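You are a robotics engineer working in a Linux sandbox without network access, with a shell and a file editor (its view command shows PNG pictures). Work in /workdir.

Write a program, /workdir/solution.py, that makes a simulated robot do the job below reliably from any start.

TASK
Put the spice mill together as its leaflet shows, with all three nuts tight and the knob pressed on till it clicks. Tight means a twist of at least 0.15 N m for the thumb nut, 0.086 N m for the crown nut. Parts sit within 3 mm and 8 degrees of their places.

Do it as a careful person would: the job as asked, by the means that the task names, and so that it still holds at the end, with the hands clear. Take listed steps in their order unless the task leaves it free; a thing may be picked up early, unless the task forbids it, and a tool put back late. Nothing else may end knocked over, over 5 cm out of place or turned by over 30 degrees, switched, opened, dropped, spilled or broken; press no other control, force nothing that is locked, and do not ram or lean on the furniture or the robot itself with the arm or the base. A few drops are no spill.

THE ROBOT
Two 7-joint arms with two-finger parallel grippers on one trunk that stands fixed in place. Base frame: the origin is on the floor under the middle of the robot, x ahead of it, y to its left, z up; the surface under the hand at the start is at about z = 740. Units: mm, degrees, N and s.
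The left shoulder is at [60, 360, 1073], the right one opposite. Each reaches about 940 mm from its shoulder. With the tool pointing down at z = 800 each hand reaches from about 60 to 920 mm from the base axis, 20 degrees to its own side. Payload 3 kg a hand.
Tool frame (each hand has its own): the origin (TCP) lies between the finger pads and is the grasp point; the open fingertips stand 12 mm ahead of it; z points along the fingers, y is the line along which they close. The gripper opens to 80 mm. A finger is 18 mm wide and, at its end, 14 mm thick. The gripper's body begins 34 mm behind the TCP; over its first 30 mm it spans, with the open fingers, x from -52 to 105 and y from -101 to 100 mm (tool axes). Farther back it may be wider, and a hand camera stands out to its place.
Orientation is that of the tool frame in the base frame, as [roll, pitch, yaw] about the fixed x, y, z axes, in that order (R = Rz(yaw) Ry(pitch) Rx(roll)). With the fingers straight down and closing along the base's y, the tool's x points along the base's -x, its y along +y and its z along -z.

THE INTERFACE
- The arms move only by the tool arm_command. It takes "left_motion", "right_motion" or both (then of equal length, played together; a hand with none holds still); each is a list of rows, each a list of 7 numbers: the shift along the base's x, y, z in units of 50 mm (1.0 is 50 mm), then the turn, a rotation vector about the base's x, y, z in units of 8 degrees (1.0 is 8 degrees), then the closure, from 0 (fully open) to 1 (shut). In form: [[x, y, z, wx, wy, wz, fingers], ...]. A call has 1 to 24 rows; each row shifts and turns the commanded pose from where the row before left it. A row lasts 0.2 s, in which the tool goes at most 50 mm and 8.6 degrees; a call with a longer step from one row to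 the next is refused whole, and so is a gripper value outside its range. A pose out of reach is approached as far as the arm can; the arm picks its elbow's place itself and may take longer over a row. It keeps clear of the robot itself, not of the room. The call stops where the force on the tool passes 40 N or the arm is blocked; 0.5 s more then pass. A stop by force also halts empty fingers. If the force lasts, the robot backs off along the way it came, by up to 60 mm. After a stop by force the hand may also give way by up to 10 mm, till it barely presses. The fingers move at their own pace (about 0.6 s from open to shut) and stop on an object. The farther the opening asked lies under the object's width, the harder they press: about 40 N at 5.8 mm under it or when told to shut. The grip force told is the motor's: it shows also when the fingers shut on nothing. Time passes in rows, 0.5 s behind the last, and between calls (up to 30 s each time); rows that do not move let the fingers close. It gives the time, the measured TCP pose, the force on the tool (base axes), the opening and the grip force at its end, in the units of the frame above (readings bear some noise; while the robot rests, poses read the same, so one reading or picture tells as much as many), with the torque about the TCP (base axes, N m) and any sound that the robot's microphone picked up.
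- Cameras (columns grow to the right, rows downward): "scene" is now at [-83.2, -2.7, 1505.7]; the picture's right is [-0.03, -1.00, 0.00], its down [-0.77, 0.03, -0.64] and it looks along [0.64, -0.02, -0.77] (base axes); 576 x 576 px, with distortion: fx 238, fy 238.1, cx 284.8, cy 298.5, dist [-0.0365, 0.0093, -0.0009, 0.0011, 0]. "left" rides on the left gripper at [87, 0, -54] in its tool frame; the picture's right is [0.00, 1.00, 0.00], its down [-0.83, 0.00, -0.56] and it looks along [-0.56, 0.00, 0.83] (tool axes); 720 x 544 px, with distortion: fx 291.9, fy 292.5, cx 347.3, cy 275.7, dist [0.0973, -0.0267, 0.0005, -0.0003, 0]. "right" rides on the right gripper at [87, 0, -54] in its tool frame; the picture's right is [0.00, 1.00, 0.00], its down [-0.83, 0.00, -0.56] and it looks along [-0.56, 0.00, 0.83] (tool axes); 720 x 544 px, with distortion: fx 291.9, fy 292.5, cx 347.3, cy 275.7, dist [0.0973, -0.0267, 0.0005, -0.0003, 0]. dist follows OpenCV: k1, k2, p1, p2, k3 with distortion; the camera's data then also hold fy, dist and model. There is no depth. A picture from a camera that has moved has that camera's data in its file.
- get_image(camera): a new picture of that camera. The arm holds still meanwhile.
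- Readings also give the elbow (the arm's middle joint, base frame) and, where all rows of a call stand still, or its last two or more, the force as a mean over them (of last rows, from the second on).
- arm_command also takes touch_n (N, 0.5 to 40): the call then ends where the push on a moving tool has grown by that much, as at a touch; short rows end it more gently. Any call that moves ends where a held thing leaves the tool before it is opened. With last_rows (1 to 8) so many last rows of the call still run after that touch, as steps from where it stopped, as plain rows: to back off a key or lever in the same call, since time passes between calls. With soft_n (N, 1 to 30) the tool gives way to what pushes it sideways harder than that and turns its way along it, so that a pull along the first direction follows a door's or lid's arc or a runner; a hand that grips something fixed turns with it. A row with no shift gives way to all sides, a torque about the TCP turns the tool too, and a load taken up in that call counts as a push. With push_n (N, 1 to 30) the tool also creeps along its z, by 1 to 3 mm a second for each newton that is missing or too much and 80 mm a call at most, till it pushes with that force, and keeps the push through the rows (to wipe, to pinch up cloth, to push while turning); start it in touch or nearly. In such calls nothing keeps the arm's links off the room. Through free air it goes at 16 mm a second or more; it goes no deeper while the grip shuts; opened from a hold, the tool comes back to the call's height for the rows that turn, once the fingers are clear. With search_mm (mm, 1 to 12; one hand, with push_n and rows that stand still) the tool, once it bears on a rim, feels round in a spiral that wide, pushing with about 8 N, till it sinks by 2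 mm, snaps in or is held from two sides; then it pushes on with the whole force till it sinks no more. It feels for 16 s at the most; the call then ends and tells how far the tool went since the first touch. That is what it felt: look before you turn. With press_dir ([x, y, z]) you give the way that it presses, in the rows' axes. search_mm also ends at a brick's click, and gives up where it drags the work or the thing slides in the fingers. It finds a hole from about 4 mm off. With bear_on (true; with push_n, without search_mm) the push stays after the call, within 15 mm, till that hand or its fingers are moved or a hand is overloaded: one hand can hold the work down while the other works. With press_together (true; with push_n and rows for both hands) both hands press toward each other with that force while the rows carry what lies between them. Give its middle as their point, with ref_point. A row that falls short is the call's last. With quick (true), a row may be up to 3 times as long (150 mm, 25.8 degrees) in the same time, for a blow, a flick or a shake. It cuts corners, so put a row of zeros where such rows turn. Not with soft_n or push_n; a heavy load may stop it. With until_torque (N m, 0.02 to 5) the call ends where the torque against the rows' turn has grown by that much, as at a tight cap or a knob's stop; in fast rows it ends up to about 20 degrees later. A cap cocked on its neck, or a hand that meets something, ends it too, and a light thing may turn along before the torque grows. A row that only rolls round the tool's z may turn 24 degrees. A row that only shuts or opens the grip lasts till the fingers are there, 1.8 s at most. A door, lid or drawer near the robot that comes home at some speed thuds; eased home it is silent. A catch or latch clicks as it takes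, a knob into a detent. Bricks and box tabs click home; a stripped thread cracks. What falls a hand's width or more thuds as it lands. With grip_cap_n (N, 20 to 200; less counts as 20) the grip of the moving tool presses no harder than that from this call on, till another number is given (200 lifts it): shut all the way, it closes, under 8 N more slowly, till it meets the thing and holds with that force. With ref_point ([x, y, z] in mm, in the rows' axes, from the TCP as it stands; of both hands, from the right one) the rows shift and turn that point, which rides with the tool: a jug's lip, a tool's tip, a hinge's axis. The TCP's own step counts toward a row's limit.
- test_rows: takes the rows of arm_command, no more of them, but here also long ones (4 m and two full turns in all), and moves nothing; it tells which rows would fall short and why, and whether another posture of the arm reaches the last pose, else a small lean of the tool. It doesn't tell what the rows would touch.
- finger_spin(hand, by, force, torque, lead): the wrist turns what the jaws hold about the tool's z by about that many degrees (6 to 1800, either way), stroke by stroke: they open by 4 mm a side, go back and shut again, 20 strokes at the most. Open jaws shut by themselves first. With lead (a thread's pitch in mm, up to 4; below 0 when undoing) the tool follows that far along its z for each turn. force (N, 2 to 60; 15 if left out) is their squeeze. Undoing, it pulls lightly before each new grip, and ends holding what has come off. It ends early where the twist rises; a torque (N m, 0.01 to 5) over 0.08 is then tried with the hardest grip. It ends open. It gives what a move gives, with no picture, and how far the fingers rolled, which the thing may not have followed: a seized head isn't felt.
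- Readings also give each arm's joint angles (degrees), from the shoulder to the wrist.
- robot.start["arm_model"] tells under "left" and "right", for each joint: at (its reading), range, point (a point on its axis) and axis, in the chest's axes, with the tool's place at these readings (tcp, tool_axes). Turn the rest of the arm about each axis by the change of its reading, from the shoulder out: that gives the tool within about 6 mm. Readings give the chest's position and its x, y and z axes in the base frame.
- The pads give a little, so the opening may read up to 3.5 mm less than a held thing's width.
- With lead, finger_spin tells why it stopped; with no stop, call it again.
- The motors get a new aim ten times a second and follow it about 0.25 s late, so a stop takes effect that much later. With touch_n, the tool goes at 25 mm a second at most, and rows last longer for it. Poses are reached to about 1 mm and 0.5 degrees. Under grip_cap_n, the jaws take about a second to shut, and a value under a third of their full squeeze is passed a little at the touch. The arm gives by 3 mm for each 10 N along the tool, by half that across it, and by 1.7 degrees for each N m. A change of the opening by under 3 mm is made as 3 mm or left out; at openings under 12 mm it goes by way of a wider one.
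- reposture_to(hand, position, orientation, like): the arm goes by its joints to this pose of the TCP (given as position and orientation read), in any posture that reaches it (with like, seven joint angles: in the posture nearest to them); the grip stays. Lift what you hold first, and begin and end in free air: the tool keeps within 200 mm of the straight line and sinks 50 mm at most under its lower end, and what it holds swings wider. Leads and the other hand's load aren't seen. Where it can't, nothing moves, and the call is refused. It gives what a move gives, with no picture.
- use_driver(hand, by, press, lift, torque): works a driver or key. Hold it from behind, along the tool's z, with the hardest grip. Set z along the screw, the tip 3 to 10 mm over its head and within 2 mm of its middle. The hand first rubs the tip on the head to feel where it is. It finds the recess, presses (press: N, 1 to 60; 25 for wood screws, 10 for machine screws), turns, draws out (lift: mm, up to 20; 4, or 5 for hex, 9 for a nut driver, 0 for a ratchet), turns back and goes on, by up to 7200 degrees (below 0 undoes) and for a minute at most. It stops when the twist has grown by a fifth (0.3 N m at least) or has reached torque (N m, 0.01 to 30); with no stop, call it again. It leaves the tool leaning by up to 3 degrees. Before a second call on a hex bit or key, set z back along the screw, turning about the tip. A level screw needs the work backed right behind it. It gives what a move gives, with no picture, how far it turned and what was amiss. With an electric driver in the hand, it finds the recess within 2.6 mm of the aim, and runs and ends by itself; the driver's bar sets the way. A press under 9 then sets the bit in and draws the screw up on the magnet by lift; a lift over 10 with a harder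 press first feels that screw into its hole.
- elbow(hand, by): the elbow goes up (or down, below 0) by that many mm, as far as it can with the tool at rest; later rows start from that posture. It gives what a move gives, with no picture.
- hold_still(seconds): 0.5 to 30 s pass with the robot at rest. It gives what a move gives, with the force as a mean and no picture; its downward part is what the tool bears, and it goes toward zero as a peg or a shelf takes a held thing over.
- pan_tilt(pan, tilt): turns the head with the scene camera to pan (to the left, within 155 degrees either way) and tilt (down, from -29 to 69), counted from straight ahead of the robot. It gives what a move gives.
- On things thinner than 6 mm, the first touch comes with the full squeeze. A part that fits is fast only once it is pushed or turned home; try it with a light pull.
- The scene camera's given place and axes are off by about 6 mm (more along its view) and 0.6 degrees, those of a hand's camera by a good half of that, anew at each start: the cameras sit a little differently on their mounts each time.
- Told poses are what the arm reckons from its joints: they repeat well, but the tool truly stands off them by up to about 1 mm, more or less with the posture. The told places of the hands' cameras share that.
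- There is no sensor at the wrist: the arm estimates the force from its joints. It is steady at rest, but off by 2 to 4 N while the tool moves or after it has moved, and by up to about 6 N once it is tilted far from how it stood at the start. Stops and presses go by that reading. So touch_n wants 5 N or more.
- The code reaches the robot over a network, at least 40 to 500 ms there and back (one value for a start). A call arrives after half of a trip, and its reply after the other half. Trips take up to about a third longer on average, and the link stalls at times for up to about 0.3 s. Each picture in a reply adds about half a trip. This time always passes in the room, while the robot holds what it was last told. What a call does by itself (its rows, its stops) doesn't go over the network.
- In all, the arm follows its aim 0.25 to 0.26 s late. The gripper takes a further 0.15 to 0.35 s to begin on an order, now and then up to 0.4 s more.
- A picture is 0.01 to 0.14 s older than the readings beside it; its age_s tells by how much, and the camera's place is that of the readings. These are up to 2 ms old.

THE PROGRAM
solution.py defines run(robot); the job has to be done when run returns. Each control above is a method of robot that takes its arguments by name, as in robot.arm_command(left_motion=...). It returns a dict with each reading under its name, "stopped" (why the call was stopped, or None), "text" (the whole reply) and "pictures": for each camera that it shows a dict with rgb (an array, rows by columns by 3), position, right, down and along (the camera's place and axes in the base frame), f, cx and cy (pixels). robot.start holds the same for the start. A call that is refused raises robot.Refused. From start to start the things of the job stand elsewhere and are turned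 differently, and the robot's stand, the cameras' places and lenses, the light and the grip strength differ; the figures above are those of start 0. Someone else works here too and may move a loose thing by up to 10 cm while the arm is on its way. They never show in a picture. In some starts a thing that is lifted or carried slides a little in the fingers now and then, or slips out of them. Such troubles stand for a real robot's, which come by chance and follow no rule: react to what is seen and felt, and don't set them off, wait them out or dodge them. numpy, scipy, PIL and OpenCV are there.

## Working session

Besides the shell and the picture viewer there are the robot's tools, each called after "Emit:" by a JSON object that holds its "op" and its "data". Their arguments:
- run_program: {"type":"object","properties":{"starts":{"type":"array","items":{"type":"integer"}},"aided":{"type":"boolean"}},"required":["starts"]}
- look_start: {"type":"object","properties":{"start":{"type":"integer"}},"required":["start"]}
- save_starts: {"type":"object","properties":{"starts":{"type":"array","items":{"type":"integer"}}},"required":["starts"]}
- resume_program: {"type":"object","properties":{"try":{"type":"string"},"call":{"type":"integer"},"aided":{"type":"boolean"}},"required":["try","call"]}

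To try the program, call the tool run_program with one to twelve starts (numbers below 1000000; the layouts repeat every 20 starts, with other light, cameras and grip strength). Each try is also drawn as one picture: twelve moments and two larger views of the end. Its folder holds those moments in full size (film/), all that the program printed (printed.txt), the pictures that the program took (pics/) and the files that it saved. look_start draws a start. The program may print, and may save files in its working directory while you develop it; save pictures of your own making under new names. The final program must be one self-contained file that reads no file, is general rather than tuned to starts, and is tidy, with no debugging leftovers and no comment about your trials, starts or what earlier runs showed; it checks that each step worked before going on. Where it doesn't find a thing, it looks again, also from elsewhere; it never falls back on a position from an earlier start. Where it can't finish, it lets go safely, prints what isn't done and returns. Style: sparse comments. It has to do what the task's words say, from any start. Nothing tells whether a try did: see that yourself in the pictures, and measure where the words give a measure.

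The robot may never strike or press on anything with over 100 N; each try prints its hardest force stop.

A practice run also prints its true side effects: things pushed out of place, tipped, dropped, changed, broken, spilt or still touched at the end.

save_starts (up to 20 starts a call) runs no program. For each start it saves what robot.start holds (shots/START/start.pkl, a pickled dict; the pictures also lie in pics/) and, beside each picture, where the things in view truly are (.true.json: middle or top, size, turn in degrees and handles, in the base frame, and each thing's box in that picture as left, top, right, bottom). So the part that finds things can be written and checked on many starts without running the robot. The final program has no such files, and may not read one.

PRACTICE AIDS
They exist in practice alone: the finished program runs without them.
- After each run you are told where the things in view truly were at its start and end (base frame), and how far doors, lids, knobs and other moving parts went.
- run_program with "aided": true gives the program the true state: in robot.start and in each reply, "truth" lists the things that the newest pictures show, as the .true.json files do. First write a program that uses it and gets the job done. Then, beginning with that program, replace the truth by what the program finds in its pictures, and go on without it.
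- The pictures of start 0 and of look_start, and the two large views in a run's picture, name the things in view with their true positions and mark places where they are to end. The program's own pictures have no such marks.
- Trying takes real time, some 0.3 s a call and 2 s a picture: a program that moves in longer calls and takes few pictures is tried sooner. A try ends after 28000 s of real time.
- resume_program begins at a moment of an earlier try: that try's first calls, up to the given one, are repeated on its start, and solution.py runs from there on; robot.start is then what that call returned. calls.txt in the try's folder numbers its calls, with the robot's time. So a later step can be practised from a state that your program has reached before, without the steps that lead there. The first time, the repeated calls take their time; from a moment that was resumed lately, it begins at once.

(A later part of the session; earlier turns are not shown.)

```bash
cd /workdir && cat src/d_bench.py src/e_chart.py src/f_survey.py
```

```text
# ---------------------------------------------------------------- the table and what stands on it

class Thing:
    def __init__(self, name, pose, shape=None):
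        self.name, self.pose, self.shape = name, pose, shape or SHAPES[name]
        self.seat = None

    @property
    def middle(self):
        return apply(self.pose, self.shape.middle)


class Bench:
    """Knows where things are and moves the arms among them."""

    CRUISE = TIP + 16

    def __init__(self, robot):
        self.robot = robot
        self.arms = [Arm(robot, 'left'), Arm(robot, 'right')]
        self.arms[0].other, self.arms[1].other = self.arms[::-1]
        self.things, self.fixtures = [], []

    def named(self, name):
        return [t for t in self.things if t.name == name]

    def loose(self, name):
        things = [t for t in self.named(name) if t.seat is None]
        if not things:
            raise Failed('the %s is not to be seen' % name)
        return things[0]

    @property
    def box(self):
        return self.loose('box')

    @property
    def mill(self):
        return [self.box] + [t for t in self.things if t.seat is not None]

    @property
    def movable(self):
        return [t for t in self.things if t.seat is None and t.name not in ('box', 'block', 'spindle')]

    def set_box(self, pose):
        self.box.pose = pose
        for thing in self.mill[1:]:
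            thing.pose = pose @ thing.seat

    def obstacles(self, skip=()):
        held = [arm.load for arm in self.arms]
        return [t for t in self.things + self.fixtures if t not in skip and t not in held]

    def room(self, shape, pose, skip=()):
        return min([FAR] + [gap(shape, pose, t.shape, t.pose) for t in self.obstacles(skip)
                            if apart(pose, t.pose) < norm(shape.high - shape.low) + t.shape.radius + 2 * FAR])

    def clearance(self, arm, tool, opening, skip=()):
        """The distance of hand and wrist from everything else; only the fingers may come near the table."""
        hand, wrist = hand_shape(round(opening)), arm.wrist(tool)
        bulk = apply(tool, hand.skin[hand.skin[:, 2] < -30])
        return min(bulk[:, 2].min() - TABLE + 2, wrist[2] - 65 - TABLE,
                   self.room(hand, tool, skip), self.room(WRIST, frame(wrist), skip))

    def lowest(self, arm, tool):
        points = [apply(tool, hand_shape(round(arm.opening)).skin)]
        if arm.load:
            points.append(apply(tool @ arm.hold, arm.load.shape.skin))
        return np.vstack(points)[:, 2].min() - TABLE

    def passable(self, arm, poses, margin):
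        return all(arm.reaches(p, -4) and self.clearance(arm, p, arm.opening) > margin
                   and (not arm.load or self.room(arm.load.shape, p @ arm.hold) > margin) for p in poses)

    def route(self, arm, goal):
        """Corner poses of a free way to goal: up, across and down."""
        start = arm.aim
        floor = max(start[2, 3], goal[2, 3])
        if apart(start, goal) > 70:
            floor = max([floor] + [p[2, 3] + self.CRUISE - self.lowest(arm, p) for p in (start, goal)])
        for margin, back, lift in itertools.product((15, 6), (0, 60, 140), (0, 30, 70, 120)):
            ends = [raised(p, floor + lift - p[2, 3]) for p in (start, goal)]
            inner = [frame(back * heading(bearing(arm.shoulder - spot(p)))) @ p for p in ends] if back else []
            corners = [ends[0], *inner, ends[1]]
            if self.passable(arm, [p for a, b in zip(corners, corners[1:]) for p in arm.way(a, b, 30)][:-1], margin):
                return corners + [goal]
        raise Failed('there is no free way for the %s hand' % arm.side)

    def travel(self, arm, goal, opening=None, alone=True):
        if alone:
            self.park(arm.other)
        if opening is not None:
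            arm.opening = opening
        if not arm.move(*self.route(arm, goal)):
            raise Failed('the %s hand was stopped on its way: %s' % (arm.side, arm.stopped or 'out of reach'))

    def rise(self, arm):
        """Lifts the hand clear of everything."""
        height = self.CRUISE + 10 - self.lowest(arm, arm.aim)
        if height > 0:
            arm.slide([0, 0, height], step=25)

    def park(self, arm):
        if not arm.parked:
            self.travel(arm, tool_at([430, 440 * arm.sign, TABLE + 280], 0), alone=False)
            arm.parked = True

    def hide(self, views, target, skip=()):
        """Tells the views what may stand between them and the target."""
        for view in views:
            view.hiders = [(t.shape, t.pose) for t in self.things
                           if t is not target and t not in skip and t not in [a.load for a in self.arms]]
            if view.arm.load and view.arm.load is not target:
                view.hiders.append((view.arm.load.shape, view.tool @ view.arm.hold))
        return views


# ---------------------------------------------------------------- maps of the table

# colours as against the table's, in logarithms: red over blue, green over both, brightness
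TINTS = {
    'box': (-0.21, -0.045, -0.2), 'drawer': (0.3, 0.19, -0.25), 'block': (0, 0.06, 0.22), 'knob': (0.02, 0.06, 0.22),
    'cone': (-0.55, -0.01, -0.1), 'ring': (-0.53, -0.01, 0.25), 'crown nut': (-0.52, -0.01, 0.25), 'spindle': (-0.45, 0, 0.1),
    'spacer': (0.31, 0.19, -0.14), 'thumb nut': (0.42, 0.27, -0.03), 'collar': (0.34, -0.06, -0.2),
    'washer': (-0.48, 0.02, 0.6), 'hopper': (-0.63, 0.11, -0.45), 'crank': (-0.67, 0.12, -0.23),
}
MARKS = {'drawer': Shape([Block(-6, 6, -26, -16, 15, 28)])}


def likeness(tint, name):
    return np.exp(-0.5 * np.square((tint - np.float32(TINTS[name])) / np.float32([0.17, 0.05, 0.3])).sum(-1))


def top_face(shape, pose):
    """Points just under the surface that shows from above."""
    skin = apply(pose, shape.skin)
    step = max(1.5, norm(shape.high - shape.low) / 70)
    lines = [np.arange(b, a, -step) for a, b in zip(skin.min(0), skin.max(0))]
    columns = np.stack(np.meshgrid(*lines, indexing='ij'), -1).reshape(-1, len(lines[2]), 3)
    inside = shape.distance(apply(inverse(pose), columns)) < -1.2
    points = columns[np.arange(len(columns)), inside.argmax(1)][inside.any(1)]
    return points[np.random.default_rng(0).permutation(len(points))[:40]]


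class Chart:
    """Maps of a part of the table from above, merged from several views."""

    STEP = 2.0
    TURNS = 12
    BORDER = 64

    def __init__(self, views, low=(260, -600), high=(1060, 600)):
        self.views, self.low = views, np.array(low, float)
        lines = [np.arange(a, b, self.STEP) for a, b in zip(low, high)]
        self.grid = np.stack(np.meshgrid(*lines, [TABLE], indexing='ij'), -1)[:, :, 0].astype(np.float32)
        self.masks = [view.mask() for view in views]
        self.levels = {}

    def layers(self, height):
        """Each view's image of the level plane at this height, and how well it shows each cell."""
        coarse = cv2.resize(self.grid, None, fx=0.25, fy=0.25, interpolation=cv2.INTER_AREA) + height * UP
        size = self.grid.shape[1::-1]
        for view, mask in zip(self.views, self.masks):
            pixels = cv2.resize(view.pixels(coarse).astype(np.float32), size)
            rays = spot(view.pose) - coarse
            steep = cv2.resize((rays[..., 2] / np.linalg.norm(rays, axis=2)).astype(np.float32) ** 4, size)
            yield view, cv2.remap(view.image, pixels, None, cv2.INTER_LINEAR), steep * cv2.remap(mask, pixels, None, cv2.INTER_NEAREST)

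    def level(self, height):
        """The tint of each cell and, for each direction of the normal, how clearly an edge runs through it."""
        if height not in self.levels:
            edges, tints = np.zeros((self.TURNS, *self.grid.shape[:2]), np.float32), np.zeros_like(self.grid)
            weights = np.full(self.grid.shape[:2], 1e-6, np.float32)
            for view, image, weight in self.layers(height):
                x, y, w, h = cv2.boundingRect((weight > 0).astype(np.uint8))
                if min(w, h) < 3:
                    continue
                part = np.s_[y:y + h, x:x + w]
                gx, gy = (cv2.Sobel(image[part], cv2.CV_32F, *order, scale=0.125) for order in ((0, 1), (1, 0)))
                xx, xy, yy = (cv2.GaussianBlur(cv2.transform(t, np.ones((1, 3))), (0, 0), 0.6) for t in (gx * gx, gx * gy, gy * gy))
                for k in range(self.TURNS // 2):
                    c, s = (float(v) for v in heading(180 * k / self.TURNS)[:2])
                    square = np.clip(xx * c * c + 2 * xy * c * s + yy * s * s, 0, xx + yy)
                    a, b = np.sqrt(square), np.sqrt(xx + yy - square)
                    clear = weight[part] * (a - b) / (np.maximum(a, b) + 2 * view.floor)
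                    edges[k][part] += np.maximum(clear, 0)
                    edges[k + self.TURNS // 2][part] += np.maximum(-clear, 0)
                tints[part] += weight[part][..., None] * view.tint(image[part])
                weights += weight
            border = [(self.BORDER, self.BORDER)] * 2
            self.levels[height] = np.pad(tints / weights[..., None], border + [(0, 0)]), np.pad(edges / (weights + 0.05), [(0, 0)] + border)
        return self.levels[height]

    def search(self, name, rest, count=4):
        """The best matches, as (score, pose), of a thing in this resting pose, turned about the vertical."""
        shape = SHAPES[name]
        eye = apply(inverse(rest), 2000 * UP)
        edges = shape.contour(eye)
        rays = (eye - edges[:, :3]) / 2000
        shown = shape.distance(edges[:, None, :3] + MARCH[:, None] * rays[:, None]).min(1) > -0.45
        edges = edges[shown & (abs(edges[:, 3:] @ rest[2, :3]) < 0.8)]
        points, tangents, face = apply(rest, edges[:, :3]), edges[:, 3:] @ rest[:3, :3].T, top_face(MARKS.get(name, shape), rest)
        normals = np.degrees(np.arctan2(tangents[:, 1], tangents[:, 0])) + 90
        edge_maps = [self.level(3 * round(z / 3))[1] for z in points[:, 2]]
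        likes = {z: likeness(self.level(z)[0], name) for z in set(6 * np.round(face[:, 2] / 6))}
        size = np.linalg.norm(points[:, :2], axis=1).max()
        rows, columns = self.grid.shape[:2]

        def mean(maps, samples, yaw):
            total = np.zeros((rows, columns), np.float32)
            for values, (i, j) in zip(maps, np.round(apply(turn(z=yaw), samples)[:, :2] / self.STEP).astype(int) + self.BORDER):
                total += values[i:i + rows, j:j + columns]
            return total / len(samples)

        best, yaws = np.zeros((2, rows, columns), np.float32)
        period = shape.period if abs(rest[2, 2]) > 0.95 else 360
        for yaw in np.arange(0, max(period, 1), np.clip(260 / size, 2.5, 12)):
            turns = np.round((normals + yaw) * self.TURNS / 180).astype(int) % self.TURNS
            score = mean([m[k] for m, k in zip(edge_maps, turns)], points, yaw)
            score *= np.sqrt(0.03 + mean([likes[6 * round(z / 6)] for z in face[:, 2]], face, yaw))
            yaws[score > best] = yaw
            best = np.maximum(best, score)
        matches = []
        for _ in range(count):
            i, j = np.unravel_index(best.argmax(), best.shape)
            matches.append((float(best[i, j]), standing(*self.grid[i, j, :2], yaws[i, j]) @ rest))
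            cv2.circle(best, (int(j), int(i)), int(max(size / 2, 14) / self.STEP), 0, -1)
        return matches


class Terrain:
    """Whatever else stands on the table, as a field of distances: a leaflet leans back, all else is taken as low."""

    STEP = 4.0

    def __init__(self, chart, things):
        odd, pale = np.full((2, *chart.grid.shape[:2]), np.nan, np.float32)
        for view, image, weight in chart.layers(0):
            tint = np.where(weight[..., None] > 0.03, view.tint(image), np.nan)
            odd = np.fmin(odd, np.linalg.norm(np.minimum(tint, [9, 9, 0.3]) / [0.25, 0.05, 0.35], axis=2))
            paper = ((tint[..., 0] < -0.3) & (tint[..., 2] > -0.15)).astype(np.uint8)
            pale = np.fmin(pale, np.where(weight > 0.03, cv2.morphologyEx(paper, cv2.MORPH_CLOSE, np.ones((3, 45))), np.nan))
        clutter = cv2.morphologyEx((odd > 1.6).astype(np.uint8), cv2.MORPH_OPEN, np.ones((3, 3)))
        for thing in things:
            hull = cv2.convexHull(((apply(thing.pose, thing.shape.skin)[:, 1::-1] - chart.low[::-1]) / chart.STEP).astype(np.int32))
            cv2.fillConvexPoly(clutter, hull, 0)
            cv2.polylines(clutter, [hull], True, 0, int(min(18 + thing.shape.height / 2, 40)))
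        heights = 30.0 * cv2.dilate(clutter, np.ones((3, 3)))
        sheet = cv2.morphologyEx((pale > 0).astype(np.uint8), cv2.MORPH_OPEN, np.ones((3, 40)))
        rows = np.flatnonzero((sheet * (abs(chart.grid[..., 1]) < 330)).sum(1) * chart.STEP > 130)
        if len(rows):
            columns = np.flatnonzero(sheet[rows[0]:rows[0] + 20].any(0))
            heights[rows[0] - 2:, max(columns[0] - 5, 0):columns[-1] + 6] = np.minimum(
                8 + 2 * chart.STEP * np.arange(len(heights) - rows[0] + 2), 275)[:, None]
        self.heights = heights[::2, ::2]
        levels = np.arange(0, 320, self.STEP)
        self.field = self.STEP * distance_transform_edt(self.heights[..., None] <= levels) - 2
        self.low = np.array([*chart.low, 0.0])
        self.high = self.low + self.STEP * (np.array(self.field.shape) - 1)
        self.skin, self.radius, self.height, self.middle = np.zeros((0, 3)), np.inf, 0.0, self.low

    def distance(self, points):
        cells = np.round((np.clip(points, self.low, self.high) - self.low) / self.STEP).astype(int)
        return self.field[tuple(np.moveaxis(cells, -1, 0))]


# ---------------------------------------------------------------- finding things

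# the easily mistaken ones come last, when the others' places are taken
PARTS = ('hopper', 'crank', 'ring', 'collar', 'block', 'spindle', 'drawer', 'washer', 'cone',
         'thumb nut', 'thumb nut', 'spacer', 'crown nut', 'knob')
LABEL = np.array([(x, -69.2, z) for x in range(-20, 21, 4) for z in range(55, 64, 2)])
STATIONS = ((520, 330, -24), (720, 330, -12), (720, 90, -12), (520, 90, -24))
DETOURS = ((0, 0, 0), (-50, 40, 20), (-20, -50, -20))

# a part on its side: the height of its axis, where along the axis it is gripped, the fingertips' height
LYING = {'knob': (13, 27, 6)}


def lies(pose):
    return 45 < tilt_of(pose) < 135


def lying(name, x, y, yaw):
    """On its side, with its middle at x, y and its bottom toward yaw."""
    return standing(x, y, yaw, LYING[name][0]) @ turn(y=-90) @ shift(z=-SHAPES[name].height / 2)


def rests(name):
    return [np.eye(4)] + ([shift(z=-TABLE) @ lying(name, 0, 0, 0)] if name in LYING else [])


class Survey(Bench):
    surveys = 0
    calibrated = False

    def survey(self):
        """Looks over the whole table, from other places each time, and finds everything anew."""
        views = self.overview()
        self.spot_box(views)
        views += self.box_views()
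        if not self.calibrated:
            self.calibrate(views)
        elif len(self.mill) == 1:
            self.set_box(refine(self.hide(views[-8:], self.box), self.box.shape, self.box.pose, UPRIGHT, reaches=(10, 5, 3, 2))[0])
            self.face_box(views)
        self.find_box(views[-8:], 10)
        self.spot_parts(views)

    def overview(self):
        dx, dy, yaw = DETOURS[self.surveys % len(DETOURS)]
        self.surveys += 1
        views = []
        for arm in sorted(self.arms, key=lambda arm: arm.parked):
            for x, y, pitch in STATIONS:
                self.travel(arm, tool_at([x + dx, arm.sign * (y + dy), TABLE + 260], arm.sign * yaw, pitch), OPEN)
                views.append(arm.view())
        return views

    def box_views(self):
        views = []
        for arm in sorted(self.arms, key=lambda arm: arm.parked):
            ahead = bearing(spot(self.box.pose) - arm.shoulder)
            for back, side, height, yaw, pitch in ((110, 90, 190, 0, 0), (60, -90, 215, 0, -25), (20, 0, 200, 60, 0), (20, 0, 200, -60, 0)):
                place = spot(self.box.pose) + side * heading(ahead + 90) + height * UP
                poses = (tool_at(place - k * heading(ahead), ahead + yaw, pitch) for k in range(back, 400, 20))
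                self.travel(arm, next(filter(arm.reaches, poses)))
                views.append(arm.view())
        return views

    def spot_box(self, views):
        score, pose = Chart(views).search('box', np.eye(4), 1)[0]
        if score < 0.2:
            raise Failed('the box is not to be seen')
        if self.named('box'):
            self.set_box(rolled(pose, 90 * round(wrap(yaw_of(self.box.pose) - yaw_of(pose)) / 90)))
        else:
            self.things.append(Thing('box', pose))

    def calibrate(self, views):
        """Finds, on the box, how each hand's camera truly sits."""
        for _ in range(2):
            for arm in self.arms:
                own = [view for view in views if view.arm is arm]
                pose, support = refine(own[-4:], self.box.shape, self.box.pose, UPRIGHT, reaches=(14, 10, 7, 5, 3, 2, 1.5, 1.5), mount=True)
                if support < 0.4:
                    raise Failed('the box does not show clearly')
                arm.mount = inverse(own[-1].told) @ own[-1].pose
                for view in own:
                    view.pose = view.told @ arm.mount
            self.set_box(pose)
            self.face_box(views)
        self.calibrated = True

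    def face_box(self, views):
        """Tells the box's front by its studs and notches and by the yellow label over the drawer."""
        def merit(pose):
            seen = [(view, view.sees(apply(pose, LABEL), (self.box.shape, pose))) for view in views]
            tints = [np.quantile(view.tint(view.sample(view.pixels(apply(pose, LABEL[shown]))))[:, 1], 0.8)
                     for view, shown in seen if shown.mean() > 0.6]
            return rate(views, self.box.shape, pose, [np.eye(4)], 1.0)[0] + (np.median(tints) if tints else 0.06)

        self.set_box(max((self.box.pose @ turn(z=yaw) for yaw in (0, 90, 180, 270)), key=merit))

    def find_box(self, views, reach=6):
        self.hide(views, self.box)
        pose, support = refine(views, self.box.shape, self.box.pose, UPRIGHT, reaches=(reach, 4, 3, 2, 1.5, 1.5))
        self.note('box', self.box, views, pose, support)
        if support < 0.45:
            raise Failed('the box is not where it was')
        self.set_box(pose)

    def measure(self, views, thing, reach=6.0):
        """Fits the thing near its known pose. Returns the pose and its support."""
        self.hide(views, thing)
        arc = 90 if thing.name == 'ring' else 24 if lies(thing.pose) else 8 if thing.shape.period else 0
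        pose, _ = sweep(views, thing.shape, thing.pose, reach, reach / 6, range(-arc, arc + 1, 4))
        return refine(views, thing.shape, pose, UPRIGHT[:5] + (20 if arc else 0.01,), pivot=thing.shape.middle)

    def spot_parts(self, views):
        self.things, self.fixtures = self.mill, []
        chart = Chart(self.hide(views, None))
        wanted = list(PARTS)
        for thing in self.mill[1:]:
            wanted.remove(thing.name)
        for name in wanted:
            if name == 'spindle':
                matches = [(1.0, block.pose @ shift(z=6)) for block in self.named('block')]
            else:
                matches = [match for rest in rests(name) for match in chart.search(name, rest, 8)]
            for score, pose in sorted(matches, key=lambda match: -match[0]):
                if score > 0.14 and self.admit(Thing(name, pose), views):
                    break
        self.fixtures = [Thing('clutter', standing(0, 0), Terrain(chart, self.things))]

    def admit(self, thing, views):
        """Adds the thing to the known ones if its place is free and the nearest pictures bear it out."""
        hosts = self.named('block') if thing.name == 'spindle' else []
        if self.room(thing.shape, thing.pose, hosts) < -3 or any(
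                norm(thing.middle - other.middle) < 12 for other in self.obstacles(hosts)):
            return False
        views = sorted((v for v in self.hide(views, thing) if len(v.edges(thing.shape, thing.pose)) > 0.4 * len(thing.shape.edges)),
                       key=lambda view: norm(spot(view.pose) - spot(thing.pose)))[:4]
        if not views:
            return False
        pose, support = self.measure(views, thing, 12 if thing.name == 'drawer' else 4)
        self.note('spotted', thing, views[:1], pose, support)
        if support > 0.3:
            thing.pose = pose
            self.things.append(thing)
        return support > 0.3
```

```bash
cd /workdir && cat src/g_hands.py src/h_box.py
```

```text
# ---------------------------------------------------------------- picking and putting down

ALL_ROUND = tuple(range(0, 360, 15))
ALONG, ACROSS = (0, 180), (90, 270)
PITCHES = ((0,), (15, -15), (24, -30, -42), (-47,))

# a standing part's grips: x, y and the fingertips' height in its frame, its width there, the hand's yaws;
# the first is the one that it is fitted with
GRIPS = {
    'drawer': [((0, 15, 15), 58, ACROSS), ((0, 50, 22), 58, ACROSS), ((0, 85, 22), 58, ACROSS),
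               ((0, -2, 29), 12, ALONG), ((0, 98, 20), 4, ALONG)],
    'spindle': [((0, 0, 63), 9, ALONG + ACROSS), ((0, 0, 63), 9, ALL_ROUND)],
    'cone': [((0, 0, 2), 29.5, ALL_ROUND)],
    'ring': [((0, 0, 8.5), 44.6, ALL_ROUND)],
    'spacer': [((0, 0, 8), 15.5, ALL_ROUND)],
    'hopper': [((0, 0, 32.5), 21, ALONG), ((0, 0, 37), 21, ALL_ROUND)],
    'thumb nut': [((0, 0, 6.5), 24, ALL_ROUND)],
    'washer': [((0, 0, 1.2), 22, ALL_ROUND)],
    'collar': [((0, 0, 1.5), 37.6, ALL_ROUND)],
    'crank': [((18, 0, 1.5), 18, ALONG), ((36, 0, 1.5), 18, ALONG), ((55, 0, 1.5), 18, ALONG), ((72, 0, 9), 6, ACROSS)],
    'crown nut': [((0, 0, 3), 22.8, ALL_ROUND)],
    'knob': [((0, 0, 17), 26, ALL_ROUND)],
}


def grasp_at(anchor, yaw, pitch):
    """The tool pose whose pads are centred over the anchor and reach down to it."""
    sine, cosine = np.sin(np.radians(pitch)), np.cos(np.radians(pitch))
    return anchor @ tool_at(-3.5 * sine * heading(yaw) + (12 * cosine + 8.5 * abs(sine)) * UP, yaw, pitch)


class Grasp:
    def __init__(self, arm, hold, span, opening, merit):
        self.arm, self.hold, self.span, self.opening, self.merit = arm, hold, span, opening, merit


class Handling(Survey):
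    def grasps(self, thing, pose, pitches=(0,), any_grip=True, skip=()):
        """The free grasps of the thing at this pose, best first."""
        if lies(pose):
            radius, station, tips = LYING[thing.name]
            grips = [(standing(*apply(pose, (0, 0, z))[:2], bearing(-pose[:3, 2]), tips), span, yaws) for z, span, yaws in (
                (station, 2 * radius, ALONG), (thing.shape.middle[2], thing.shape.height, ACROSS))]
        else:
            grips = [(pose @ shift(*point), span, yaws) for point, span, yaws in GRIPS[thing.name]]
        found, skip = [], [thing, *skip]
        for rank, (anchor, span, yaws) in enumerate(grips if any_grip else grips[:1]):
            for arm, yaw, pitch in itertools.product(self.arms, yaws, pitches):
                tool = grasp_at(anchor, yaw, pitch)
                if not arm.reaches(tool, 8 if pitch > -45 else 1):
                    continue
                for opening in (min(span + 20, OPEN), span + 9):
                    room = self.clearance(arm, tool, opening, skip)
                    if room > 2.5:
                        room = min(room, *(self.clearance(arm, raised(tool, z), opening, skip) for z in (25, 55)))
                    if room > 6 or room < -6:
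                        break
                if room > 2.5:
                    merit = min(room, 14) - rank - abs(pitch) / 6 - arm.strain(tool)
                    found.append(Grasp(arm, inverse(tool) @ pose, span, opening, merit))
        return sorted(found, key=lambda grasp: -grasp.merit)

    def vantage(self, arm, tool, heights, rolls=(0,)):
        """The first free pose above the tool pose from which its place can be seen."""
        for back, height, roll in itertools.product((0, 35, 70), heights, rolls):
            pose = frame(back * heading(bearing(arm.shoulder - spot(tool)))) @ rolled(raised(tool, height), roll)
            if arm.reaches(pose, 4) and self.passable(arm, [pose], 10):
                return pose
        raise Failed('there is no place to look from')

    def two_looks(self, arm, tool, far, near):
        """Two pictures of the tool pose's place from different sides, the second from straight above it."""
        side = 1 if wrap(yaw_of(arm.aim) - yaw_of(tool)) > 0 else -1
        for heights, rolls in ((far, (70 * side, -70 * side, 45 * side, -45 * side, 0)), (near, (0,))):
            self.travel(arm, self.vantage(arm, tool, heights, rolls))
            yield arm.view()

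    def see_load(self, arm, view):
        """Fits the held thing; returns its pose in the tool frame and the support."""
        view.hiders = []
        pivot = spot(inverse(arm.hold) @ shift(z=3.5))
        spread = (3, 0.3, 3, 0.3, 4, 3 if arm.load.name in ('ring', 'hopper') else 0.3)
        pose, support = refine([view], arm.load.shape, view.tool @ arm.hold, spread, view.tool[:3, :3], pivot, (6, 4, 3, 2, 1.5, 1.5))
        self.note('held', arm.load, [view], pose, support, view.tool @ arm.hold)
        return inverse(view.tool) @ pose, support

    def pick(self, thing, grasp):
        """Returns the arm that holds the thing, or None if a closer look has called for another grasp."""
        arm = grasp.arm
        arm.opening = grasp.opening
        tool = thing.pose @ inverse(grasp.hold)
        top = self.CRUISE - self.lowest(arm, tool)
        views = list(self.two_looks(arm, tool, (top, top + 30), (45, 70, 100, top)))
        pose, support = self.measure(views, thing)
        self.note('found', thing, views, pose, support)
        if support < 0.4 or refine(views[-1:], thing.shape, pose, (0.5, 0.5, 0.5, 0.01, 0.01, 1), reaches=(1.5,))[1] < 0.35:
            raise Failed('the %s is not where it was' % thing.name)
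        thing.pose = pose
        planned, tool = tool, pose @ inverse(grasp.hold)
        if abs(wrap(facing(tool) - facing(planned))) > 15 or self.clearance(arm, tool, grasp.opening, [thing]) < 0.5:
            return None
        over = raised(tool, min(thing.shape.height + 4 - self.lowest(arm, tool), arm.aim[2, 3] - tool[2, 3]))
        arm.move(raised(tool, arm.aim[2, 3] - tool[2, 3]), over, step=20)
        if not arm.move(tool, touch_n=10):
            raise Failed('the hand met something at the %s' % thing.name)
        arm.settle(tool)
        if abs(arm.grip(0) - grasp.span + 1) > 3:
            raise Failed('the %s is not in the fingers' % thing.name)
        arm.load, arm.grasp, arm.origin, arm.hold = thing, grasp, pose, inverse(arm.pose) @ pose
        arm.hold[1, 3] = grasp.hold[1, 3]
        arm.sight = inverse(arm.hold) @ self.see_load(arm, arm.view())[0]
        if not arm.slide([0, 0, 30], step=10):
            raise Failed('the %s could not be lifted' % thing.name)
        return arm

    def check_load(self, arm, views):
        """Follows a slide of the held thing in the fingers, where all views show one."""
        arm.check_grip()
        holds = [self.see_load(arm, view)[0] @ inverse(arm.sight) for view in views]
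        skin = arm.load.shape.skin
        if min(np.linalg.norm(apply(hold, skin) - apply(arm.hold, skin), axis=1).mean() for hold in holds) > 2:
            self.trace(arm, 'SLID')
            arm.hold = holds[-1]

    def let_go(self, arm, extra=12.0):
        thing = arm.load
        thing.pose = arm.pose @ arm.hold
        arm.grip(arm.width + extra)
        arm.load = None
        arm.slide([0, 0, max(thing.pose[2, 3] - TABLE + thing.shape.height + 12 - self.lowest(arm, arm.aim), 20)], step=15)

    def put_down(self, arm, pose):
        thing = arm.load
        self.travel(arm, raised(pose @ inverse(arm.hold), 45))
        self.check_load(arm, [arm.view()])
        arm.slide([0, 0, pose[2, 3] - (arm.pose @ arm.hold)[2, 3] - 0.5], touch_n=6)
        arm.check_grip()
        short = (arm.pose @ arm.hold)[2, 3] - pose[2, 3]
        self.let_go(arm)
        thing.pose = pose
        if short > 4:
            raise Failed('the %s did not come down level' % thing.name)

    def resting_places(self, thing, upright, reserved):
        """Poses on free spots of the table, the handiest first."""
        spots = np.array([(x, y, TABLE) for x in range(380, 781, 20) for y in range(-400, 281, 20)], float)
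        middle = thing.shape.middle * [1, 1, 0]
        size = max(np.linalg.norm((thing.shape.skin - middle)[:, :2], axis=1).max(), thing.shape.height / 2)
        spare = np.full(len(spots), 45.0)
        for other in self.obstacles([thing]) + reserved:
            distance = np.min([other.shape.distance(apply(inverse(other.pose), spots + z * UP)) for z in (3, 20)], axis=0)
            spare = np.minimum(spare, distance - size - (30 if other.shape.height > 60 else 0))
        cost = np.linalg.norm(spots - spot(thing.pose), axis=1) / 20 + np.linalg.norm(spots[:, :2] - (470, 0), axis=1) / 10 - spare
        chosen = []
        for index in np.argsort(cost):
            if spare[index] > 14 and all(norm(spots[index] - other) > 55 for other in chosen):
                chosen.append(spots[index])
                for yaw in range(0, 360, 30):
                    if upright:
                        yield standing(*spots[index, :2], yaw) @ frame(-middle)
                    else:
                        yield lying(thing.name, *spots[index, :2], yaw)

    def find_move(self, thing, grasps, upright, reserved, wanted):
        """A grasp and a resting place that it can bring the thing to."""
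        for _, places in itertools.groupby(self.resting_places(thing, upright, reserved), lambda p: tuple(
                apply(p, thing.shape.middle).round(-1))):
            moves = [(g.merit - g.arm.strain(p @ inverse(g.hold)), g, p) for p in places for g in grasps
                     if g.arm.reaches(p @ inverse(g.hold), 25)]
            refused = []
            for _, grasp, pose in sorted(moves, key=lambda move: -move[0])[:40]:
                tool = pose @ inverse(grasp.hold)
                if id(pose) in refused or len(refused) > (6 if thing.shape.period or not upright else 0):
                    continue
                if self.clearance(grasp.arm, tool, grasp.span + 14, [thing]) > 4:
                    if wanted(pose):
                        return grasp, pose
                    refused.append(id(pose))
        return None

    def plan_aside(self, thing, wanted=None, reserved=()):
        """A grasp and a free place to take the thing to; a lying one is stood up if that can be done from there."""
        wanted = wanted or (lambda pose: self.grasps(thing, pose, any_grip=False))
        reserved = list(reserved)
        move = None
        if lies(thing.pose):
            move = self.find_move(thing, self.tipping(thing, thing.pose), True, reserved, wanted)
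            wanted = lambda pose: self.tipping(thing, pose)
        for pitches in PITCHES:
            move = move or self.find_move(thing, self.grasps(thing, thing.pose, pitches)[:12], not lies(thing.pose), reserved, wanted)
        return move

    def carry(self, thing, grasp, pose):
        self.trace(grasp.arm, 'carry %s to %s pitch %.0f' % (thing.name, spot(pose)[:2], lean_of(thing.pose @ inverse(grasp.hold))))
        if self.pick(thing, grasp):
            self.put_down(grasp.arm, pose)

    def clear_around(self, thing, reserved):
        """Takes the nearest loose part away from the thing."""
        zone = Thing('zone', standing(*thing.middle[:2]), Shape([Round(0, 50, 115)]))
        for other in sorted(self.movable, key=lambda other: norm(other.middle - thing.middle)):
            if other is not thing and gap(other.shape, other.pose, zone.shape, zone.pose) < 0:
                move = self.plan_aside(other, reserved=[zone, *reserved])
                if move:
                    self.carry(other, *move)
                    return True
        return False

    def fetch(self, thing, usable, reserved=()):
        """Picks the thing in a usable grasp, by way of another place if need be."""
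        def best(pose):
            return None if lies(pose) else next(filter(usable, self.grasps(thing, pose, any_grip=False)), None)

        for _ in range(8):
            grasp = best(thing.pose)
            if not grasp:
                move = self.plan_aside(thing, best, reserved)
                if move:
                    self.carry(thing, *move)
                elif not self.clear_around(thing, reserved):
                    break
            elif self.pick(thing, grasp):
                return grasp.arm
        raise Failed('there is no way to take the %s' % thing.name)

    def tipping(self, thing, pose):
        """The grasps that can stand a lying thing up: the fingers slant toward its bottom."""
        return [grasp for grasp in self.grasps(thing, pose, (30,), False) if grasp.hold[2, 2] < 0]


# ---------------------------------------------------------------- room to work

# what the drawer and the hand that holds it sweep in front of the box
CORRIDOR = Shape([Block(-38, 38, -215, -85, 7, 50), Block(-68, 68, -195, -90, 22, 70), Block(-103, 103, -200, -85, 68, 250),
                  Block(-20, 20, -290, -200, 80, 250)])
FINISHED = Shape([Block(-87, 87, -87, 87, 0, 10), Block(-79, 79, -79, 79, 10, 99), Block(-10, 10, -100, -79, 18, 42),
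                  Round(99, 162, 46), Block(0, 85, -14, 14, 128, 156)])


class Placing(Handling):
    def place_box(self):
        """Draws the box to where both hands reach it, its front toward the robot and the drawer's way free."""
        fixed, berths = [t for t in self.things if t not in self.movable], collections.Counter()
        for _ in range(20):
            path, in_path, in_front = self.plan_box(fixed, berths)
            stranded = self.stranded(path[-1])
            reserved = [Thing('box', pose) for pose in path[::3] + path[-1:]] + [Thing('corridor', path[-1], CORRIDOR)]
            first = in_path + [t for t in stranded if berths[t] < 125]
            if not first and len(path) > 1:
                self.drag_box(path)
            elif first or in_front:
                for thing in first or in_front:
                    move = self.plan_aside(thing, reserved=reserved)
                    if move:
                        self.carry(thing, *move)
                        break
                else:
                    fixed += first or in_front
                    berths.update({t: 25 if berths[t] else 50 for t in stranded})
            else:
                return
        raise Failed('there is no room for the box')

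    def stranded(self, place):
        """The parts that the hand could not get at with the finished mill at this place."""
        self.fixtures.append(Thing('mill', place, FINISHED))
        parts = [t for t in self.movable if apart(place, t.pose) < 240
                 and not any(self.grasps(t, t.pose, pitches, skip=self.movable + [self.box]) for pitches in PITCHES)]
        self.fixtures.pop()
        return parts

    def plan_box(self, fixed, berths):
        """The way of the box that disturbs least: the poses, the parts in its path and before its front."""
        x, y, yaw = *spot(self.box.pose)[:2], yaw_of(self.box.pose)
        arm = min(self.arms, key=lambda arm: norm(spot(self.box.pose) - arm.shoulder))
        xs, ys, yaws = x + np.arange(-260, 101, 10), y + np.arange(-220, 221, 10), yaw + np.arange(0, 360, 7.5)
        start = (26, 22, 0)
        places = np.stack(np.meshgrid(xs, ys, [TABLE], indexing='ij'), -1)[:, :, 0]
        turns = np.array([turn(z=a)[:3, :3] for a in yaws])
        stretch = {a: np.linalg.norm((places - a.shoulder)[..., :2], axis=2)[..., None] for a in self.arms}
        askew = abs(wrap(yaws + 90))
        excess = np.maximum(np.maximum(*stretch.values()) - 725, 545 - places[..., :1]) / 4
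        excess = np.maximum(excess, askew - 12)
        goals = excess <= 0
        goals[start] = excess[start] < 4
        closed = np.broadcast_to((stretch[arm] > max(stretch[arm][start], 760)) | (places[..., :1] < 480), goals.shape).copy()

        rim = rectangle(-85, 85, -85, 85, 4, 20)[:, :3]
        lane = CORRIDOR.skin[::7]
        goal_places, goal_turns = (values[index] for values, index in ((places, np.nonzero(goals)[:2]), (turns, np.nonzero(goals)[2])))
        effort = np.full(goals.shape, np.inf)
        effort[goals] = np.broadcast_to(askew, goals.shape)[goals] / 4 + np.linalg.norm(goal_places[:, :2] - (620, 0), axis=1) / 25
        for fixture in self.fixtures:
            room = fixture.shape.distance(places[:, :, None, None] + (rim @ turns.transpose(0, 2, 1)) - TABLE * UP).min(-1)
            closed |= room < min(10, room[start])
            room = fixture.shape.distance(goal_places[:, None] + lane @ goal_turns.transpose(0, 2, 1) - TABLE * UP).min(-1)
            effort[goals] += 60 * (room < 0)

        parts = self.things[1:]
        hits, blocks = np.zeros((2, *goals.shape), int)
        for bit, part in enumerate(parts):
            points = apply(part.pose, part.shape.skin[::1 + len(part.shape.skin) // 150])
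            room = np.stack([np.linalg.norm(np.maximum(abs(((points - places[:, :, None]) @ r)[..., :2]) - 85, 0), axis=-1).min(-1)
                             for r in turns], -1)
            hit = room < min(11, room[start] - 0.5)
            block = CORRIDOR.distance((points - goal_places[:, None]) @ goal_turns).min(-1) < 3
            block &= part.name != 'drawer'
            if part in self.movable:
                effort[goals] += np.clip(50 - room[goals], 0, 30) / 3 + 200 * (room[goals] < berths[part])
            if part in fixed:
                closed |= hit
                effort[goals] += np.where(block, np.inf, 0)
            else:
                hits |= hit.astype(int) << bit
                blocks[goals] |= block.astype(int) << bit

        def toll(bits):
            return sum(25 + part.shape.radius / 2 for bit, part in enumerate(parts) if bits >> bit & 1) if bits else 0

        steps = [(step, norm(step) / 2) for step in itertools.product((-1, 0, 1), repeat=3) if any(step)]
        closed[[0, -1]] = closed[:, [0, -1]] = True
        queue, before, best = [(0.0, start, 0, start)], {}, (np.inf, None, 0)
        while queue and queue[0][0] < best[0]:
            cost, node, bits, parent = heapq.heappop(queue)
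            if node in before:
                continue
            before[node] = parent
            best = min(best, (cost + effort[node] + toll(blocks[node] & ~bits), node, bits), key=lambda end: end[0])
            for (i, j, k), length in steps:
                other = (node[0] + i, node[1] + j, (node[2] + k) % len(yaws))
                if other not in before and not closed[other]:
                    extra = length + 12 * (node == start) + toll(hits[other] & ~bits)
                    heapq.heappush(queue, (cost + extra, other, bits | hits[other], node))
        _, node, bits = best
        if node is None:
            raise Failed('there is no room for the box')
        nodes = [node]
        while nodes[0] != start:
            nodes.insert(0, before[nodes[0]])
        path = [standing(xs[i], ys[j], yaws[k], self.box.pose[2, 3] - TABLE) for i, j, k in nodes]
        return path, *([part for bit, part in enumerate(parts) if mask >> bit & 1] for mask in (bits, blocks[node]))

    def box_grip(self, path):
        """As much of the path as one grip lasts, the arm and the grip: one finger in the socket, one on the lid's rim."""
        def course(arm, grip):
            return list(itertools.takewhile(lambda pose: arm.reaches(pose @ grip, 4)
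                                            and self.clearance(arm, pose @ grip, 66, [self.box]) > 6, path))

        grips = [turn(z=side) @ tool_at([0, 49.5, 83.5], yaw) for side in ALONG + ACROSS for yaw in ALONG]
        return max(((course(arm, grip), arm, grip) for arm in self.arms for grip in grips),
                   key=lambda way: 10 * len(way[0]) - max([way[1].strain(pose @ way[2]) for pose in way[0]], default=0))

    def drag_box(self, path):
        path, arm, grip = self.box_grip(path)
        if len(path) < 2:
            raise Failed('the box cannot be taken hold of')
        arm.opening = 66
        self.find_box(list(self.two_looks(arm, self.box.pose @ grip, (100, 125), (70, 100))))
        tool = self.box.pose @ grip
        arm.move(raised(tool, arm.aim[2, 3] - tool[2, 3]), raised(tool, 10), step=20)
        if not arm.move(tool, touch_n=8) or abs(arm.grip(0) - 52.5) > 3:
            arm.grip(66)
            raise Failed("the fingers did not find the box's socket")
        done = arm.play([raised(pose @ grip, 0.7) for a, b in zip(path, path[1:]) for pose in (halfway(a, b), b)])
        self.trace(arm, 'dragged %d' % len(path))
        self.set_box(standing(*spot(arm.pose @ inverse(grip))[:2], facing(arm.pose) - facing(grip), self.box.pose[2, 3] - TABLE))
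        arm.grip(66)
        arm.slide([0, 0, 40], step=15)
        if not done:
            raise Failed('the box did not slide')
        views = []
        for side in (-40, 40):
            self.travel(arm, tool_at(spot(self.box.pose) + [-130, side, 180], -side / 2), 40)
            views.append(arm.view())
        self.find_box(views)
        self.face_box(views)
```

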